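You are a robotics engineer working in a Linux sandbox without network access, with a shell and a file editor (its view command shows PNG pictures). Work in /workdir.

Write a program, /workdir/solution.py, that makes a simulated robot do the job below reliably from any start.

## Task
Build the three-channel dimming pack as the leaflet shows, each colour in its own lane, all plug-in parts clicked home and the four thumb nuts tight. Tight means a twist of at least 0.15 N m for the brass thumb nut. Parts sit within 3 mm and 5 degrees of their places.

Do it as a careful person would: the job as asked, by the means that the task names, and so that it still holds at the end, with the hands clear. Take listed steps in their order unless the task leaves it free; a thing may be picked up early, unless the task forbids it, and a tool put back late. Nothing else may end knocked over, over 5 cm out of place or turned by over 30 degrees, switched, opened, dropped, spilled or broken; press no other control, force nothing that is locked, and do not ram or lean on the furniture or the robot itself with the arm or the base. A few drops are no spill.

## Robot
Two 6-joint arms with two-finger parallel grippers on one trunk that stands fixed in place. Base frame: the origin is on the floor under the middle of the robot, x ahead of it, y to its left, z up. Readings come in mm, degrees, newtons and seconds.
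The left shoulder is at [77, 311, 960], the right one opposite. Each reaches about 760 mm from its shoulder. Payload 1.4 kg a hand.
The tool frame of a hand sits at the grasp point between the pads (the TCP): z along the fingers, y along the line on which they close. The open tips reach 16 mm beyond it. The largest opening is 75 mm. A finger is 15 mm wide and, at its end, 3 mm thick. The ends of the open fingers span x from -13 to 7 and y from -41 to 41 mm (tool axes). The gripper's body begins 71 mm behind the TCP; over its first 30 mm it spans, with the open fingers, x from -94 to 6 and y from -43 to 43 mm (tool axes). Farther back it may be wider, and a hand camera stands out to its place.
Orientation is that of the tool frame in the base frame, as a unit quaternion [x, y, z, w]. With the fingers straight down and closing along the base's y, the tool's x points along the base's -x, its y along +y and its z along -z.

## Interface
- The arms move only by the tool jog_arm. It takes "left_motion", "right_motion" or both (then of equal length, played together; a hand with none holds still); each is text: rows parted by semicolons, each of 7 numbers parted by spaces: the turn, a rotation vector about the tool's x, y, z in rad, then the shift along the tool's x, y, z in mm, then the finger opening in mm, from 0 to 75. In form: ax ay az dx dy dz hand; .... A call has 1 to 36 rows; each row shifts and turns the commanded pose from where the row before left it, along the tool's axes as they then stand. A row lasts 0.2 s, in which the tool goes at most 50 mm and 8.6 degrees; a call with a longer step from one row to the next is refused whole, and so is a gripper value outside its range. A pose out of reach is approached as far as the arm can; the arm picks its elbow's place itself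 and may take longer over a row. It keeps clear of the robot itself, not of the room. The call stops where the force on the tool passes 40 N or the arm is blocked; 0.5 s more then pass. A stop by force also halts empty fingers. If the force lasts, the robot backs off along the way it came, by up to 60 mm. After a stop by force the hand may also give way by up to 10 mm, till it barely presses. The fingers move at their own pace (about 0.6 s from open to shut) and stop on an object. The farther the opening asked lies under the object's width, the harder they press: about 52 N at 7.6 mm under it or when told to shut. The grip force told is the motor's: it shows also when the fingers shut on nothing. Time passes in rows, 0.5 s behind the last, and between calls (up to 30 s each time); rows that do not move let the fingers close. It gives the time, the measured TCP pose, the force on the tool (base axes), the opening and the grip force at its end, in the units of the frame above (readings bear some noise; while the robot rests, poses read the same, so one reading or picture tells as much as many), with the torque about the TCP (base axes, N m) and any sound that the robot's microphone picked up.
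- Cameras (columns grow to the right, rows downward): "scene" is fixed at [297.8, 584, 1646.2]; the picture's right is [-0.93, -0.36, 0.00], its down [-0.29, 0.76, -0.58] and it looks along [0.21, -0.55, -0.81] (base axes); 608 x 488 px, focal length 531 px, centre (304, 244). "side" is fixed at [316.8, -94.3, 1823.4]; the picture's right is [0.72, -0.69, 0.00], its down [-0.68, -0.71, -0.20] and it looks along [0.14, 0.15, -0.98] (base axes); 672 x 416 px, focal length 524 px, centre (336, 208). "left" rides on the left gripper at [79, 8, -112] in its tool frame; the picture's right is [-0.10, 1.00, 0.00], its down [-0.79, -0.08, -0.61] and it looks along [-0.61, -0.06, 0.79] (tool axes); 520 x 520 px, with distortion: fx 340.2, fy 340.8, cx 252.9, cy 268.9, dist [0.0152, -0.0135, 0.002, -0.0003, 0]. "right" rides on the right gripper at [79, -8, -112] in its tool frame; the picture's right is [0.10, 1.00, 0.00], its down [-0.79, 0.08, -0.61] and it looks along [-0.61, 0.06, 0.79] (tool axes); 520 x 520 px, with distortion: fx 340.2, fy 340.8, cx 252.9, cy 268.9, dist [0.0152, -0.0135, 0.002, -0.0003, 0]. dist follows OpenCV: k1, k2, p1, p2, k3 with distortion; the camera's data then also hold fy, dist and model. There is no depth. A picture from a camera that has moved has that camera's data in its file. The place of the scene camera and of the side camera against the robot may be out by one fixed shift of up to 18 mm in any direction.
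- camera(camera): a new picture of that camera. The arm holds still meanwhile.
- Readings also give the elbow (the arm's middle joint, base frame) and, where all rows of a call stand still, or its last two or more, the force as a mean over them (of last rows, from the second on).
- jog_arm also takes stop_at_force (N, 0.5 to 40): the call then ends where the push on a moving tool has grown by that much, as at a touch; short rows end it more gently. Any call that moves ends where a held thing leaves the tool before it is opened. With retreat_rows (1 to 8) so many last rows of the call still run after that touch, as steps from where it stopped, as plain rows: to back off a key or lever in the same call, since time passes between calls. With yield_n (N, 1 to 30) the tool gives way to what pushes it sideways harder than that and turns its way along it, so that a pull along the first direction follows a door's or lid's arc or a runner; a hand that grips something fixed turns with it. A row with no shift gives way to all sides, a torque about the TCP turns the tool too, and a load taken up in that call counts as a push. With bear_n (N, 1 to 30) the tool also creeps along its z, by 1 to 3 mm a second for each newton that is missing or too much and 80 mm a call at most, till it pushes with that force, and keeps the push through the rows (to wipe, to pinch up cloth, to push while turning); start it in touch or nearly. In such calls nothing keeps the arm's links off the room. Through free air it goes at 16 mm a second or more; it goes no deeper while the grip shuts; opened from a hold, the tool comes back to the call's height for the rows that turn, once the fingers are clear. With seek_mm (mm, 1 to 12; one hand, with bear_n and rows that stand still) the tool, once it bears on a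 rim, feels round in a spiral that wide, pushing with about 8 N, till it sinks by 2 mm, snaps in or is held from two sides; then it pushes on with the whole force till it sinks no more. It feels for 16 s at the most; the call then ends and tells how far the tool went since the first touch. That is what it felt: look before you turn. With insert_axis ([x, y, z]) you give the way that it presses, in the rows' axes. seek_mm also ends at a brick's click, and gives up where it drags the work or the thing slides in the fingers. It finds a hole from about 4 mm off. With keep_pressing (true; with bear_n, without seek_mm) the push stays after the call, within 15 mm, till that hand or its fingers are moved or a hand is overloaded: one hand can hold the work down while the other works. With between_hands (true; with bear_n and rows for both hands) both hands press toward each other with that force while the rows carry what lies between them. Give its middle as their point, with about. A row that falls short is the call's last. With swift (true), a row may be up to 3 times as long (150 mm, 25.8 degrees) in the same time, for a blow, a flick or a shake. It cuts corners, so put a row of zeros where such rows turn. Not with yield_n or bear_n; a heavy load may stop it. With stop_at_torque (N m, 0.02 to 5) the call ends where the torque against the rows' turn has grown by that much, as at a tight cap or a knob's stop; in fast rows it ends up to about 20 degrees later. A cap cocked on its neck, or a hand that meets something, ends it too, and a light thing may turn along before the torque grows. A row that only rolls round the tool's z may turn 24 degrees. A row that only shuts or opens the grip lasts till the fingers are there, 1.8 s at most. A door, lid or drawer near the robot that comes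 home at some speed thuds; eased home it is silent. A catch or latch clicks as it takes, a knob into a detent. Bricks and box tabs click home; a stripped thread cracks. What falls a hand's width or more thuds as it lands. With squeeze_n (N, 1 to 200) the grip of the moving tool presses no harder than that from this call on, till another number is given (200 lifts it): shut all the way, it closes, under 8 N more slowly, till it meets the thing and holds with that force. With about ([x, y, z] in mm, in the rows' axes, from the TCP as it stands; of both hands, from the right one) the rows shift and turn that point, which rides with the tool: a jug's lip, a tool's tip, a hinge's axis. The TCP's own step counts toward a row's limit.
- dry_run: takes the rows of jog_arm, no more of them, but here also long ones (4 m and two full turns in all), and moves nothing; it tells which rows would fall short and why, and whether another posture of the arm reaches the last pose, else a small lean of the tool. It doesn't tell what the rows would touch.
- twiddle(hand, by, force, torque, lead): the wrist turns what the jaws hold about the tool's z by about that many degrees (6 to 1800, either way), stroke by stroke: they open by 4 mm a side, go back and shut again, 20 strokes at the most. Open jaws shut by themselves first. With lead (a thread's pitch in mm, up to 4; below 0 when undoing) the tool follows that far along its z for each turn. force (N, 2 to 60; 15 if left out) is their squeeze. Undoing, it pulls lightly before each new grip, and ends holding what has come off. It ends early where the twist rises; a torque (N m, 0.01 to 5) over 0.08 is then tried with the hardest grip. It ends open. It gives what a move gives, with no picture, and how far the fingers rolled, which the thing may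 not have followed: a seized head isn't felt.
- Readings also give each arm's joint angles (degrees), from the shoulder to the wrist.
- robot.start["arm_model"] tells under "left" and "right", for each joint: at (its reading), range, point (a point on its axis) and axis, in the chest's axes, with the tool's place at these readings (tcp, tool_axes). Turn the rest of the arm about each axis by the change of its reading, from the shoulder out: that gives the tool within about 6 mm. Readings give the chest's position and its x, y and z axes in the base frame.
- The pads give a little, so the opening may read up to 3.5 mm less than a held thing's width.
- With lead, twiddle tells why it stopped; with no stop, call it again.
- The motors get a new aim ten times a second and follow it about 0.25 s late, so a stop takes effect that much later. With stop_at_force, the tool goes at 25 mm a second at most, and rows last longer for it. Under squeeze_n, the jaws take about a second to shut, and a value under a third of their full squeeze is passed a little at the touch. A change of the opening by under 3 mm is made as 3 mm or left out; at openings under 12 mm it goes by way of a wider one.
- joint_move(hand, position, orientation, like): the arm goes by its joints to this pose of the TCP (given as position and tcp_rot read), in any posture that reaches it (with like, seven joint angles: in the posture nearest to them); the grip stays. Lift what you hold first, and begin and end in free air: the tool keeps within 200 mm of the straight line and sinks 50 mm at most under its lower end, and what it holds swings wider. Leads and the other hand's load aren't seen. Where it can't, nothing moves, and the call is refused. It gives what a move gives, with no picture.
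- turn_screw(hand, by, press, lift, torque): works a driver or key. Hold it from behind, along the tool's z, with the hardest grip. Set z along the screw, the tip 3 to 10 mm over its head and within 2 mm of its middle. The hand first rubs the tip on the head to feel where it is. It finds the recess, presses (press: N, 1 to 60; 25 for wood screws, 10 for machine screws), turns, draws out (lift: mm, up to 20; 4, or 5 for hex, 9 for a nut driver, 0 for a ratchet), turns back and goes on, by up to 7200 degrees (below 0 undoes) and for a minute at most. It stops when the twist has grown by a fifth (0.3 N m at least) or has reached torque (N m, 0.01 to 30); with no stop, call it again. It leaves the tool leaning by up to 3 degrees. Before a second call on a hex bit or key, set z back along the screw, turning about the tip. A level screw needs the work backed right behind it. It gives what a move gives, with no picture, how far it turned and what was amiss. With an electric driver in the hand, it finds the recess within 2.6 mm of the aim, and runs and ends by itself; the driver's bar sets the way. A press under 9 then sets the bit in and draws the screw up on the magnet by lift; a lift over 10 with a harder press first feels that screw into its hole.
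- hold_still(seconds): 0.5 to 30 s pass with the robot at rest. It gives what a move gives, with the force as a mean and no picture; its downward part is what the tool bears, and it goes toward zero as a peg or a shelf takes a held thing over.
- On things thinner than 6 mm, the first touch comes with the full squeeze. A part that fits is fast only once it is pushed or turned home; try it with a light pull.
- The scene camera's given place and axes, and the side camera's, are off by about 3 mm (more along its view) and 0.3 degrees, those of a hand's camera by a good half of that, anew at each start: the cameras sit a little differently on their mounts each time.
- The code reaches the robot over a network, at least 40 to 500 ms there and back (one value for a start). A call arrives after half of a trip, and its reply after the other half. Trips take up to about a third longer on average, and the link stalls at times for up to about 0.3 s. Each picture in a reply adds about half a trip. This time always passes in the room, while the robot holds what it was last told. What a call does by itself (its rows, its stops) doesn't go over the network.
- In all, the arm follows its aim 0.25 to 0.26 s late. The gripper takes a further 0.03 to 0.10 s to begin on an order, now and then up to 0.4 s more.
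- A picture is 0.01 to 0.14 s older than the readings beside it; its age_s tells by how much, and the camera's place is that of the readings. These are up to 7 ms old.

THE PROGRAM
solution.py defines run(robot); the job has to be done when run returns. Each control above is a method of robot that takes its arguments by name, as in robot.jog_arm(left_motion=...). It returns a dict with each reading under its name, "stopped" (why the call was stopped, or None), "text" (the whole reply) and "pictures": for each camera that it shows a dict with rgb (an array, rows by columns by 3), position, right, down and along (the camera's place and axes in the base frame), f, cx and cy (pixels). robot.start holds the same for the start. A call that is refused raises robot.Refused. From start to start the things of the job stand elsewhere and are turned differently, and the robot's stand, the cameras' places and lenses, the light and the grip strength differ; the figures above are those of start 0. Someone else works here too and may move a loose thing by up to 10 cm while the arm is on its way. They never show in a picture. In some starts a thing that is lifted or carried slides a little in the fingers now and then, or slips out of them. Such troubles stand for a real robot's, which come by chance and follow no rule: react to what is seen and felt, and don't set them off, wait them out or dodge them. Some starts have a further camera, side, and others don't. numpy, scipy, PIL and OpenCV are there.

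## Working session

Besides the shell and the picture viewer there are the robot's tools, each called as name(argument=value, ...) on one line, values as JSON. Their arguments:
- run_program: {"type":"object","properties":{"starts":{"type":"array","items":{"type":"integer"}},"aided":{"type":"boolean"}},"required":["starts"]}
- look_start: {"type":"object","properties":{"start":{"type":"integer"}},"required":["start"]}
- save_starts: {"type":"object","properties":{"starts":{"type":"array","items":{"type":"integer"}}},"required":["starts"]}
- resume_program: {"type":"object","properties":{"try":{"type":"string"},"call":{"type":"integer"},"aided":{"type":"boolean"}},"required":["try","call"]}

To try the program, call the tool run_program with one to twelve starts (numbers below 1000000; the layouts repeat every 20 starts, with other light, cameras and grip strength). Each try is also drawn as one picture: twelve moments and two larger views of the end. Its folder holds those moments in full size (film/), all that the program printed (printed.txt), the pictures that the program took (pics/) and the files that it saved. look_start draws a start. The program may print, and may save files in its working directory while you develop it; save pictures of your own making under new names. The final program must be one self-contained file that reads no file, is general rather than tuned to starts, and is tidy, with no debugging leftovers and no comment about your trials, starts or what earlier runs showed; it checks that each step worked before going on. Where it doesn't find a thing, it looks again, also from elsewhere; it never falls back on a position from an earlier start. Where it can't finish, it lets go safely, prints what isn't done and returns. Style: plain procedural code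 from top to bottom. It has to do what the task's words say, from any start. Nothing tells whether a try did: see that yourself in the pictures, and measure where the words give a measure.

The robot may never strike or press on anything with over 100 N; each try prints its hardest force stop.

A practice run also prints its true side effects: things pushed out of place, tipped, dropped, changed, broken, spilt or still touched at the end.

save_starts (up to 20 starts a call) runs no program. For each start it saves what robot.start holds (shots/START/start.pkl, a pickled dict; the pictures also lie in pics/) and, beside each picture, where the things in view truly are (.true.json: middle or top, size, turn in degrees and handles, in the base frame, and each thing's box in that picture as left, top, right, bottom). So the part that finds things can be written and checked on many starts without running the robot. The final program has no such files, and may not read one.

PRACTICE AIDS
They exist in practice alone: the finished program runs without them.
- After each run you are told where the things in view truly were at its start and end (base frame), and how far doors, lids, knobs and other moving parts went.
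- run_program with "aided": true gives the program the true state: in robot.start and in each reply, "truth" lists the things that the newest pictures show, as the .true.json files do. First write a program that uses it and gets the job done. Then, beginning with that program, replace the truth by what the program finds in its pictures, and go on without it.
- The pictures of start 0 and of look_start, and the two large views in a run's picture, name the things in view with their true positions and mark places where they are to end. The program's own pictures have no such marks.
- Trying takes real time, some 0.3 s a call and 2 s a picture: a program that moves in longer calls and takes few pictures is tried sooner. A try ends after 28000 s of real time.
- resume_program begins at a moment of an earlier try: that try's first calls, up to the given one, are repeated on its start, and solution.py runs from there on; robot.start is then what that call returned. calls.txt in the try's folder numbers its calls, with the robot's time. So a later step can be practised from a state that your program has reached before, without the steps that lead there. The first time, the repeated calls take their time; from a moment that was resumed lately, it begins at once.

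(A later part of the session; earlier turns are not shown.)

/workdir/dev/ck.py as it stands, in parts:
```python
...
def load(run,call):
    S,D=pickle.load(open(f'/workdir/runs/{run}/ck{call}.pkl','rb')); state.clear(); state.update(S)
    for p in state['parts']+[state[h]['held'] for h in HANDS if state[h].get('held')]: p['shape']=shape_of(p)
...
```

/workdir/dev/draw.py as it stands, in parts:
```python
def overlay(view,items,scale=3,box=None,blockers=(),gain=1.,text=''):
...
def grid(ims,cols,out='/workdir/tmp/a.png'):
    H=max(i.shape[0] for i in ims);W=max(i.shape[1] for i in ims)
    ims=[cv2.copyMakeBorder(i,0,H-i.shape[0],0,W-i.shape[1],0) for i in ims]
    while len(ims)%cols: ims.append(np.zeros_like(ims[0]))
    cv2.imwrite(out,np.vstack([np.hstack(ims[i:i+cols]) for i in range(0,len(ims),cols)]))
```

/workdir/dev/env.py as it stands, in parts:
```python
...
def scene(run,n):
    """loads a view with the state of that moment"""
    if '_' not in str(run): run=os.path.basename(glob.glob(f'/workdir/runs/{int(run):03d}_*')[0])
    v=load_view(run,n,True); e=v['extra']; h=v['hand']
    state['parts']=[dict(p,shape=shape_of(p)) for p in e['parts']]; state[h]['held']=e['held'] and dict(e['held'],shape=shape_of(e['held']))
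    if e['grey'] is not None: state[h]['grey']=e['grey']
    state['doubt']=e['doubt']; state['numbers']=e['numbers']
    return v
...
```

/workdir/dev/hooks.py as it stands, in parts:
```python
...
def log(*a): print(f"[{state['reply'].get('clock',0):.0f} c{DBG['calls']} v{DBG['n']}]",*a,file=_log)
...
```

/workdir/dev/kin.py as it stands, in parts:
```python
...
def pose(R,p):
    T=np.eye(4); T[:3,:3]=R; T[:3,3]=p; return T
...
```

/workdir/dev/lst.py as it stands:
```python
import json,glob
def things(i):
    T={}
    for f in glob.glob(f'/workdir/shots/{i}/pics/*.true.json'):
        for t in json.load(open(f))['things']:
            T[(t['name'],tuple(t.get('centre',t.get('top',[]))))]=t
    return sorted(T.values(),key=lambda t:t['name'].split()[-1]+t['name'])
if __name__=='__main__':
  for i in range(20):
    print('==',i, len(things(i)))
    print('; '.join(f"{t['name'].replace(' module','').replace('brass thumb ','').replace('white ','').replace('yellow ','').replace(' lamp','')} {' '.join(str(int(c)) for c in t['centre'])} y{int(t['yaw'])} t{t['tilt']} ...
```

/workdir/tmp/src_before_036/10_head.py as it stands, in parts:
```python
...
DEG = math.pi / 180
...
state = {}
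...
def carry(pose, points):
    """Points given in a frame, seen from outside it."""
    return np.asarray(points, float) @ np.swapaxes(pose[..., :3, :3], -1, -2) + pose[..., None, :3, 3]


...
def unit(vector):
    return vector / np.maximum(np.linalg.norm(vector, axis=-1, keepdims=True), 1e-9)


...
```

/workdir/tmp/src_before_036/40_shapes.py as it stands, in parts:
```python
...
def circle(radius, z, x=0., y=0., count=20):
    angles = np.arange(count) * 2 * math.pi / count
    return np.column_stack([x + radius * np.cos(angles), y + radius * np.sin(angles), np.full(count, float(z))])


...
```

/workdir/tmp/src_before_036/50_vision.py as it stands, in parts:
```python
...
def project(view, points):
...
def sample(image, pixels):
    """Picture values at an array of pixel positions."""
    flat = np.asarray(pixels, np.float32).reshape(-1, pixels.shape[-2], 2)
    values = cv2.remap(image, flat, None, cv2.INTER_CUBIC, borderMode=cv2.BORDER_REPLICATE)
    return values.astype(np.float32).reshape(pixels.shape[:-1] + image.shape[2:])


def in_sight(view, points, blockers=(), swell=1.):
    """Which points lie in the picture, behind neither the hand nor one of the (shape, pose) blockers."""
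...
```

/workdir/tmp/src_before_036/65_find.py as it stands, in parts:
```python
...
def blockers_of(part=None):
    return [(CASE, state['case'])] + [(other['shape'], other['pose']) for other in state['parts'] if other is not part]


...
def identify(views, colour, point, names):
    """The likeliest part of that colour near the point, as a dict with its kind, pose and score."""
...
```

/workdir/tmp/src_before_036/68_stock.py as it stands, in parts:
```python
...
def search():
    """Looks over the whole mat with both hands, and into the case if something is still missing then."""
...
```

View /workdir/tmp/a.png

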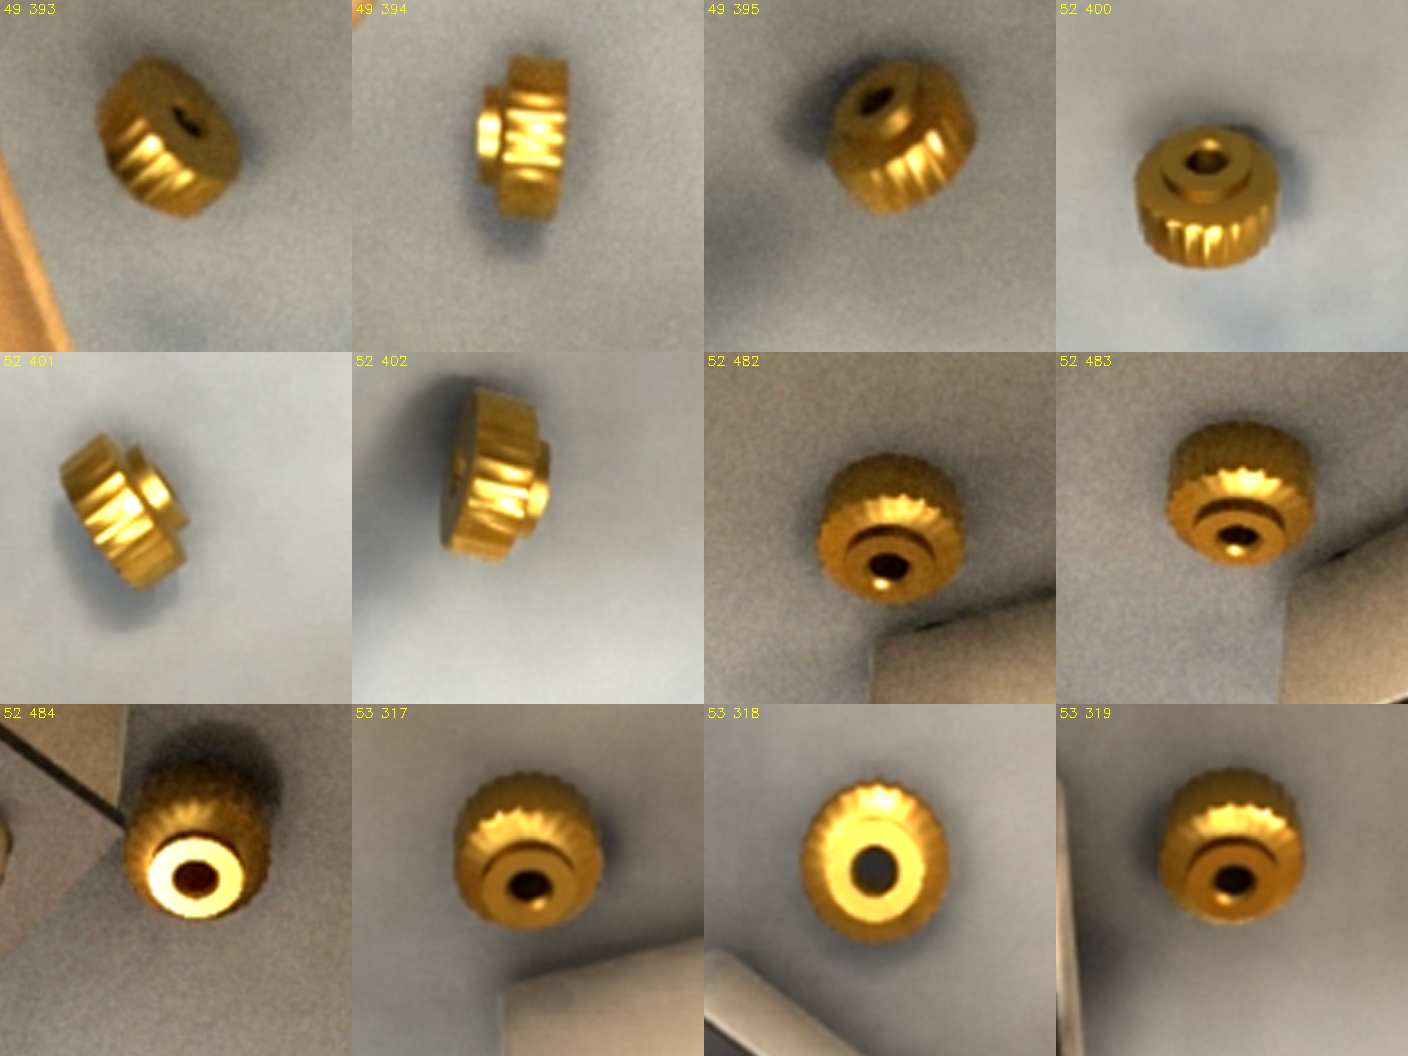

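```bash
cd /workdir/dev; cat env.py | head -60; cat > nutset.py <<'EOF'
"""Collects the examinations of a run: (run, view numbers, kind, place, tilt)."""
import re,glob
def exams(pattern,kind=None):
    out=[]
    for f in sorted(glob.glob(f'/workdir/runs/{pattern}/log.txt')):
        for l in open(f):
            m=re.search(r'v(\d+)\]\s+examined (\w+) (\w+) \[\s*(\S+)\s+(\S+)\s+(\S+)\s*\] tilt (\d+) score (\S+) lead (\S+).*sunk (\S+) (\d+) views',l)
            if m and kind in (None,m[3]):
                n,k=int(m[1]),int(m[11]); out.append(dict(run=f.split('/')[-2],ns=list(range(n-k+1,n+1)),colour=m[2],kind=m[3],at=[float(m[i]) for i in (4,5,6)],tilt=int(m[7]),score=float(m[8]),lead=float(m[9]),sunk=float(m[10])))
    return out
if __name__=='__main__':
    for e in exams('036*','nut'): print(e['run'][-2:],e['ns'][-1],len(e['ns']),e['at'],e['tilt'],e['score'],e['lead'],e['sunk'])
EOF
python3 nutset.py | awk '{printf "%s; ", $0} NR%2==0{print ""}'
```

```text
import sys,glob,pickle,time,os
sys.path.insert(0,'/workdir/dev')
for _f in sorted(glob.glob('/workdir/src/[0-9]*.py')): exec(compile(open(_f).read(),_f,'exec'))
np.set_printoptions(precision=2,suppress=True,linewidth=200)
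MOUNT = {'left': frame([79.05, 7.48, -112.22], rotation([-.49662, -.54671, 1.60173])),
         'right': frame([78.84, -7.73, -112.17], rotation([-.53429, -.48357, 1.4158]))}
def fresh():
    for h in HANDS: state[h]=dict(terms=USUAL_TERMS.copy(),droop=np.zeros(6),gap=75.,mount=MOUNT[h],sightings=[],tips=[],grey=np.array([125.,122,115]))
    state.update(parts=[],numbers=np.r_[USUAL_TERMS,USUAL_TERMS,np.zeros(3)])
fresh()
exec(open('/workdir/dev/draw.py').read())
from lst import things
U6=np.array([1,1,1,DEG,DEG,DEG])
DATA={0:'010_start0',**{i:f'011_start{i}' for i in (1,2,5,6,8,9,14,16,19)}}
def load_state(run,name='state.pkl'):
    state.update(pickle.load(open(f'/workdir/runs/{run}/{name}','rb')))
def meta(run):
    f=f'/workdir/runs/{run}/meta.pkl'
    if not os.path.exists(f):
        M={}; sw={}
        for g in sorted(glob.glob(f'/workdir/runs/{run}/v*.pkl')):
            d=pickle.load(open(g,'rb')); h=d['hand']; J=d.get('joints')
            if h and J is None:
                J=arm_joints(h,picture_pose(d['p'])@inverse(d['mount'])); J[0]=sw[h]=np.clip(sw.get(h,J[0]),J[0]-BACKLASH,J[0]+BACKLASH)
            M[int(g[-8:-4])]=(d['tag'],J)
        pickle.dump(M,open(f,'wb'))
    return pickle.load(open(f,'rb'))
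def load_view(run,n,own=False):
    d=pickle.load(open(f'/workdir/runs/{run}/v{n:04d}.pkl','rb')); p=d['p']; p['rgb']=cv2.imdecode(p['rgb'],1); h=d['hand']
    v=make_view(p,None)
    if h:
        state[h]['mount']=d['mount']
        if own: state[h]['terms']=d['terms']; state['case']=d['case']
        v.update(hand=h,gap=d['gap'],joints=d['joints'] if 'joints' in d else meta(run)[n][1]); place_view(v)
    v.update(rgb=p['rgb'],tag=d['tag'],n=n,case=d['case'],extra=d.get('extra')); return v
def tags(run): return {n:m[0] for n,m in meta(run).items()}
def views(run,tag): return [load_view(run,n) for n,t in tags(run).items() if t==tag]
def set_grey(run):
    for h in HANDS:
        V=[v for v in views(run,'cal') if v['hand']==h]; P=carry(state['case'],np.c_[np.full(20,-95.),np.linspace(-110,110,20),np.full(20,-10.)])
        state[h]['grey']=np.median(np.vstack([sample(v['image'],project(v,P[in_sight(v,P)])) for v in V if in_sight(v,P).any()]),0)
def recal(run):
    f=f'/workdir/runs/{run}/state3.pkl'
    if os.path.exists(f): state.update(pickle.load(open(f,'rb'))); return
    old=pickle.load(open(f'/workdir/runs/{run}/state2.pkl' if os.path.exists(f'/workdir/runs/{run}/state2.pkl') else f'/workdir/runs/{run}/state.pkl','rb')); fresh(); S={h:[] for h in HANDS}
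    for h in HANDS: state[h]['terms']=np.r_[old[h]['terms'],0,0,0]
    for v in views(run,'cal'):
        if not v['hand']: continue
        r=fit_edges([v],CASE,old['case'],spread(4,1),(),(12,5,3),30)
        if r['match']>.55 and r['count']>300:
            c=np.linalg.inv(r['information']+np.linalg.inv(spread(30,10)))+play_spread(v,r['pose'][:3,3])
            S[v['hand']].append((v['joints'],inverse(v['camera'])@r['pose'],np.linalg.inv(np.linalg.cholesky(c))))
    for h in HANDS: state[h]['sightings']=S[h]
    state['numbers'][42:44]=old['case'][:2,3]
    for k in range(4): recalibrate()
    set_grey(run); pickle.dump({k:v for k,v in state.items() if k not in('robot','reply') and not isinstance(k,tuple)},open(f,'wb'))
def shape_of(part): return PLATE if part['kind']=='plate' else KINDS[part['kind']]['shape']
def scene(run,n):
    """loads a view with the state of that moment"""
    if '_' not in str(run): run=os.path.basename(glob.glob(f'/workdir/runs/{int(run):03d}_*')[0])
40 228 3 [28.7, 184.6, -1.2] 0 0.76 0.34 0.46; 40 242 3 [-62.6, 156.9, -0.9] 4 0.59 0.22 -10.55; 
40 256 3 [-72.5, 201.4, -12.6] 0 0.55 0.21 1.25; 40 270 3 [24.0, 390.1, -9.1] 90 0.62 0.37 0.98; 
40 277 4 [-29.7, -178.7, -0.8] 1 0.35 0.47 -0.03; 41 257 3 [-92.0, 178.0, -1.1] 0 0.82 0.36 0.36; 
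41 273 3 [-166.3, 160.4, -12.8] 0 0.67 0.22 1.59; 41 299 3 [-167.0, 160.3, -12.6] 1 0.62 0.18 1.36; 
41 320 7 [-184.3, 223.9, -14.4] 179 0.85 0.05 -2.91; 41 326 3 [-123.2, 234.0, 2.3] 90 0.42 0.35 0.22; 
41 352 3 [-124.3, 232.8, 2.8] 90 0.45 0.46 -0.99; 41 378 3 [-122.3, 232.6, 2.5] 90 0.44 0.33 -0.22; 
41 384 3 [-120.5, -66.8, -1.1] 0 0.81 0.33 0.21; 41 400 3 [33.5, 395.0, -8.4] 90 0.58 0.37 -0.46; 
41 406 3 [-120.6, 97.4, -0.8] 0 0.84 0.4 -0.28; 45 220 3 [-104.0, 184.6, -0.8] 0 0.72 0.39 -0.35; 
45 235 3 [-144.4, 125.7, 0.1] 3 0.7 0.33 -0.76; 45 248 3 [-153.4, 210.7, -1.2] 5 0.7 0.32 0.8; 
45 262 3 [-5.5, 302.1, -1.5] 0 0.8 0.39 1.09; 45 268 3 [-46.4, 213.5, -1.0] 0 0.76 0.39 0.02; 
45 283 3 [-47.6, 211.6, -1.4] 0 0.79 0.37 0.76; 47 226 3 [-136.6, 177.6, -0.6] 1 0.66 0.39 -0.2; 
47 239 3 [-181.0, 107.0, -9.4] 23 0.61 0.23 -0.49; 47 245 3 [-130.9, 103.2, -1.2] 0 0.7 0.4 0.55; 
47 259 3 [-70.0, 305.7, -1.1] 0 0.8 0.37 0.27; 47 273 3 [-177.2, 288.6, -13.0] 0 0.61 0.17 1.95; 
47 279 3 [-131.0, 213.7, -0.8] 1 0.75 0.44 -0.25; 47 314 3 [-45.1, -95.3, 38.0] 11 0.65 0.39 -37.73; 
49 373 3 [-85.1, 188.9, -1.4] 0 0.73 0.4 0.76; 49 389 3 [-181.7, 224.6, -8.5] 54 0.59 0.23 0.18; 
49 395 3 [-134.8, 209.4, 2.1] 90 0.46 0.47 0.58; 49 401 3 [-27.8, 155.0, -1.7] 0 0.67 0.36 1.51; 
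49 436 3 [43.8, -106.9, 40.3] 39 0.6 0.35 -38.74; 49 472 3 [58.7, -97.5, 38.7] 36 0.43 0.51 -37.25; 
49 502 3 [57.2, -99.8, 39.1] 36 0.36 0.34 -37.6; 49 532 3 [62.9, -95.2, 40.2] 36 0.53 0.31 -38.69; 
52 325 3 [-96.5, 143.7, -1.2] 0 0.74 0.35 0.51; 52 367 3 [53.2, 92.4, 38.4] 13 0.5 0.24 -38.02; 
52 383 3 [-132.2, 53.0, 0.2] 0 0.75 0.36 -2.41; 52 396 3 [-180.9, 171.4, -8.0] 54 0.64 0.29 -0.19; 
52 402 3 [-112.0, 172.9, 2.1] 90 0.42 0.37 0.63; 52 408 3 [-110.5, 232.6, -1.5] 1 0.81 0.42 1.1; 
52 423 3 [-161.9, 280.9, -1.3] 6 0.75 0.28 2.55; 52 449 3 [-163.1, 278.8, -1.4] 5 0.76 0.27 1.48; 
52 484 7 [-91.2, -97.3, -2.0] 0 0.75 0.05 3.34; 53 220 3 [-122.0, 128.2, 0.7] 2 0.72 0.32 -1.43; 
53 256 3 [46.2, 105.2, 40.4] 36 0.48 0.27 -38.86; 53 271 3 [-175.1, -3.6, -0.7] 0 0.81 0.37 -0.5; 
53 285 3 [-185.6, 205.7, -1.5] 0 0.87 0.3 0.98; 53 319 3 [-52.5, 144.7, -1.9] 1 0.71 0.11 3.29; 
53 361 7 [-52.3, 103.4, 36.2] 0 0.49 0.05 -37.12; 53 413 7 [-53.3, 103.8, 36.1] 180 0.39 0.03 -41.02; 
53 419 3 [-67.0, 178.8, 2.3] 90 0.47 0.52 0.08; 53 425 3 [-65.4, 162.8, -1.2] 1 0.78 0.33 0.47; 
53 441 3 [-199.5, 256.2, -2.9] 2 0.82 0.3 -8.79; 53 467 3 [-198.1, 255.8, -3.4] 1 0.8 0.32 -8.57; 
53 493 3 [-199.3, 255.9, -3.2] 3 0.83 0.3 -8.44; 53 519 3 [-199.7, 255.0, -3.1] 3 0.8 0.28 -8.6; 
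53 545 3 [-222.2, 258.1, -8.4] 90 0.36 0.21 -0.31; 53 571 3 [-221.6, 258.7, -8.6] 90 0.4 0.22 -0.13; 
53 597 3 [-221.0, 258.8, -8.8] 90 0.45 0.29 0.31; 56 53 3 [-150.6, 127.4, -1.3] 0 0.82 0.36 0.75; 
56 338 3 [2.9, 238.6, -1.2] 1 0.81 0.38 0.53; 56 352 3 [8.5, 188.2, -1.3] 0 0.83 0.39 0.72; 
56 358 3 [-55.5, -144.7, -1.6] 0 0.75 0.26 1.2; 56 390 3 [68.8, -129.4, 2.2] 90 0.37 0.2 0.51; 
56 394 3 [-50.9, 241.1, -1.7] 0 0.64 0.23 1.44; 56 420 3 [-94.8, 240.8, -15.9] 180 0.73 0.1 -0.16; 
56 426 3 [-28.2, 257.4, 2.5] 90 0.47 0.22 -0.21; 56 432 3 [-52.6, -173.1, -1.8] 0 0.78 0.29 1.74; 
56 446 3 [146.6, 309.0, -1.3] 0 0.74 0.3 0.79; 56 460 3 [70.3, -127.3, 1.9] 90 0.33 0.16 0.91; 
56 486 3 [70.1, -128.7, 1.9] 90 0.34 0.14 0.98; 56 492 3 [-65.0, -206.1, 1.9] 90 0.58 0.3 1.06; 
56 498 3 [-57.5, -206.4, -1.8] 1 0.79 0.3 1.79; 56 533 3 [-50.1, -97.2, 41.1] 37 0.69 0.45 -39.54; 
57 197 3 [-64.6, 193.2, -1.1] 1 0.82 0.36 0.38; 57 234 3 [88.4, 116.5, -1.9] 0 0.66 0.18 4.42; 
59 47 3 [-219.7, 323.6, -10.6] 32 0.71 0.22 5.38; 59 250 3 [-107.2, 221.0, -1.4] 0 0.81 0.4 0.93; 
59 264 3 [-175.5, 115.5, -1.3] 0 0.86 0.37 0.71; 59 278 3 [-194.8, 191.3, -2.0] 0 0.87 0.3 2.85; 
59 304 3 [-195.7, 190.1, -0.9] 10 0.82 0.31 4.27; 59 310 3 [-143.3, 178.6, -1.8] 2 0.73 0.49 1.65; 
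59 325 3 [-221.0, 319.6, -10.6] 32 0.76 0.22 5.09; 59 329 3 [-222.2, 319.6, -10.5] 32 0.74 0.2 4.76; 
59 335 3 [-89.5, 322.6, 2.0] 91 0.44 0.37 0.87; 59 341 3 [-91.1, 321.1, -1.7] 1 0.77 0.41 1.6; 
```

```bash
cd /workdir/dev; cat > t40.py <<'EOF'
from env import *
from nutset import exams
E=exams('036*','nut'); out=[]; ims=[]
def face_spread(view,pose,side,blockers):
    facing=unit(view['camera'][:3,3]-pose[:3,3])@pose[:3,2]*side
    pts=carry(pose,np.vstack([circle(r,4.5*side,count=24) for r in (6,8,10)]))
    seen=in_sight(view,pts,blockers)
    if facing<.3 or seen.mean()<.6: return np.nan
    L=np.log(sample(view['image'],project(view,pts))[seen].sum(-1)+20)
    return np.percentile(L,92)-np.percentile(L,8)
for e in E:
    V=[scene(e['run'],n) for n in e['ns']]; state['station']=state['case']
    ck=sorted(glob.glob(f"/workdir/runs/{e['run']}/ck*.pkl"),key=os.path.getmtime)[-1]; state['station']=pickle.load(open(ck,'rb'))[0]['station']
    pt=carry(state['case'],[e['at']])[0]; p=identify(V,'yellow',pt,['nut'])
    sp=np.array([[face_spread(v,p['pose'],s,blockers_of()) for v in V[:3]] for s in (1,-1)])
    print(e['run'][-2:],e['ns'][-1],e['tilt'],'%.0f'%(math.acos(np.clip(p['pose'][2,2],-1,1))/DEG),'lead %.2f'%p['lead'],sp[0],sp[1])
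    c=project(V[0],p['pose'][:3,3]).round().astype(int); ims.append(overlay(V[0],[],1.6,(c[0]-36,c[1]-36,c[0]+36,c[1]+36),text=f"{e['run'][-2:]} {e['ns'][-1]}",gain=1.4))
grid(ims,12)
EOF
python3 t40.py | awk '{printf "%-75s", $0} NR%2==0{print ""}'
```

```text
40 228 0 0 lead 0.33 [0.08 0.85 0.07] [nan nan nan]                        40 242 4 4 lead 0.16 [0.12 0.83 0.11] [nan nan nan]                        
40 256 0 0 lead 0.23 [0.1  0.74 0.11] [nan nan nan]                        40 270 90 90 lead 0.27 [0.18  nan  nan] [nan nan 0.6]                      
40 277 1 1 lead 0.54 [0.09 0.17 0.1 ] [nan nan nan]                        41 257 0 0 lead 0.37 [0.07 0.11 0.12] [nan nan nan]                        
41 273 0 0 lead 0.21 [0.08 0.93 0.42] [nan nan nan]                        41 299 1 0 lead 0.17 [0.06 0.92 0.41] [nan nan nan]                        
41 320 179 179 lead 0.05 [nan nan nan] [1.36 1.16 1.01]                    41 326 90 90 lead 0.35 [ nan  nan 0.42] [0.71  nan  nan]                   
41 352 90 90 lead 0.48 [nan nan nan] [0.55  nan  nan]                      41 378 90 90 lead 0.34 [ nan  nan 0.48] [0.61  nan  nan]                   
41 384 0 0 lead 0.34 [0.06 0.35 0.22] [nan nan nan]                        41 400 90 90 lead 0.35 [0.19  nan  nan] [ nan  nan 0.36]                   
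41 406 0 0 lead 0.39 [0.07 0.21 0.12] [nan nan nan]                        45 220 0 0 lead 0.39 [0.08 0.17 0.07] [nan nan nan]                        
45 235 3 2 lead 0.32 [0.08 0.28 0.16] [nan nan nan]                        45 248 5 5 lead 0.30 [0.1  0.25 0.28] [nan nan nan]                        
45 262 0 0 lead 0.39 [0.05 0.27 0.08] [nan nan nan]                        45 268 0 0 lead 0.40 [0.11 0.19 0.07] [nan nan nan]                        
45 283 0 0 lead 0.38 [0.09 0.15 0.08] [nan nan nan]                        47 226 1 2 lead 0.36 [0.08 0.19 0.08] [nan nan nan]                        
47 239 23 23 lead 0.23 [0.43 0.19 0.28] [nan nan nan]                      47 245 0 0 lead 0.30 [0.12 0.35 0.18] [nan nan nan]                        
47 259 0 0 lead 0.37 [0.05 0.19 0.04] [nan nan nan]                        47 273 0 0 lead 0.18 [0.25 0.13 0.42] [nan nan nan]                        
47 279 1 1 lead 0.44 [0.08 0.23 0.11] [nan nan nan]                        47 314 11 11 lead 0.38 [0.07 0.42 0.05] [nan nan nan]                      
49 373 0 0 lead 0.40 [0.11 0.13 0.08] [nan nan nan]                        49 389 54 54 lead 0.20 [0.37 0.11 0.14] [nan nan nan]                      
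49 395 90 90 lead 0.44 [0.2 nan nan] [ nan  nan 0.71]                      49 401 0 0 lead 0.37 [0.14 0.36 0.07] [nan nan nan]                        
49 436 39 39 lead 0.34 [0.03 0.03 0.15] [nan nan nan]                      49 472 36 36 lead 0.55 [0.17 0.07  nan] [nan nan nan]                      
49 502 36 36 lead 0.40 [0.26 0.13  nan] [nan nan nan]                      49 532 36 35 lead 0.26 [0.1 0.1 nan] [nan nan nan]                         
52 325 0 0 lead 0.33 [0.05 0.41 0.1 ] [nan nan nan]                        52 367 13 14 lead 0.26 [0.03 0.03 0.03] [nan nan nan]                      
52 383 0 0 lead 0.35 [0.15 0.45 0.54] [nan nan nan]                        52 396 54 54 lead 0.27 [0.37 0.19 0.2 ] [nan nan nan]                      
52 402 90 90 lead 0.33 [nan nan nan] [0.41  nan  nan]                      52 408 1 1 lead 0.42 [0.1  0.26 0.12] [nan nan nan]                        
52 423 6 7 lead 0.28 [0.09 0.52 0.35] [nan nan nan]                        52 449 5 6 lead 0.28 [0.1  0.45 0.35] [nan nan nan]                        
52 484 0 0 lead 0.03 [0.38 1.19 0.72] [nan nan nan]                        53 220 2 2 lead 0.32 [0.09 0.38 0.5 ] [nan nan nan]                        
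53 256 36 37 lead 0.41 [0.09 0.18 0.08] [nan nan nan]                      53 271 0 0 lead 0.35 [0.23 0.36 0.2 ] [nan nan nan]                        
53 285 0 0 lead 0.32 [0.1  0.26 0.21] [nan nan nan]                        53 319 1 1 lead 0.11 [0.59 1.01 0.75] [nan nan nan]                        
53 361 0 0 lead 0.01 [0.94 1.06 1.13] [nan nan nan]                        53 413 180 180 lead 0.02 [nan nan nan] [0.91 1.06 1.12]                    
53 419 90 90 lead 0.40 [ nan  nan 0.25] [0.48  nan  nan]                   53 425 1 1 lead 0.32 [0.14 0.27 0.08] [nan nan nan]                        
53 441 2 2 lead 0.30 [0.15 0.26 0.12] [nan nan nan]                        53 467 1 1 lead 0.29 [0.11 0.32 0.12] [nan nan nan]                        
53 493 3 3 lead 0.30 [0.09 0.29 0.12] [nan nan nan]                        53 519 3 3 lead 0.28 [0.11 0.26 0.11] [nan nan nan]                        
53 545 90 90 lead 0.16 [nan nan nan] [nan nan nan]                         53 571 90 90 lead 0.17 [nan nan nan] [nan nan nan]                         
53 597 90 90 lead 0.29 [nan nan nan] [nan nan nan]                         56 53 0 0 lead 0.36 [0.12 0.17 0.1 ] [nan nan nan]                         
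56 338 1 1 lead 0.40 [0.04 0.37 0.14] [nan nan nan]                        56 352 0 0 lead 0.40 [0.06 0.96 0.09] [nan nan nan]                        
56 358 0 0 lead 0.25 [0.09 0.31 0.31] [nan nan nan]                        56 390 90 90 lead 0.20 [nan nan nan] [ nan 0.54 0.71]                      
56 394 0 0 lead 0.23 [0.04 0.34 0.1 ] [nan nan nan]                        56 420 180 180 lead 0.10 [nan nan nan] [1.03 0.97 1.27]                    
56 426 90 89 lead 0.24 [nan nan nan] [ nan  nan 0.39]                      56 432 0 7 lead 0.08 [0.13 0.39 0.16] [nan nan nan]                        
56 446 0 0 lead 0.39 [0.13 0.29 0.09] [nan nan nan]                        56 460 90 90 lead 0.16 [nan nan nan] [ nan 0.59 0.7 ]                      
56 486 90 90 lead 0.14 [nan nan nan] [ nan 0.54 0.69]                      56 492 90 90 lead 0.31 [0.13  nan  nan] [nan nan 0.9]                      
56 498 1 1 lead 0.29 [0.13 0.22 0.1 ] [nan nan nan]                        56 533 37 36 lead 0.42 [0.07 0.11  nan] [nan nan nan]                      
57 197 1 0 lead 0.37 [0.05 0.1  0.07] [nan nan nan]                        57 234 0 3 lead 0.10 [0.59 0.38  nan] [nan nan nan]                        
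59 47 32 32 lead 0.21 [0.28 0.32 0.48] [nan nan nan]                       59 250 0 0 lead 0.40 [0.04 0.18 0.07] [nan nan nan]                        
59 264 0 0 lead 0.37 [0.06 0.25 0.27] [nan nan nan]                        59 278 0 0 lead 0.30 [0.09 0.26 0.17] [nan nan nan]                        
59 304 10 9 lead 0.26 [0.11 0.21 0.17] [nan nan nan]                       59 310 2 1 lead 0.48 [0.09 0.27 0.09] [nan nan nan]                        
59 325 32 32 lead 0.21 [0.33 0.43 0.47] [nan nan nan]                      59 329 32 32 lead 0.20 [0.55 0.42 0.73] [nan nan nan]                      
59 335 91 91 lead 0.41 [ nan  nan 0.24] [0.59  nan  nan]                   59 341 1 1 lead 0.42 [0.12 0.32 0.08] [nan nan nan]                        
```

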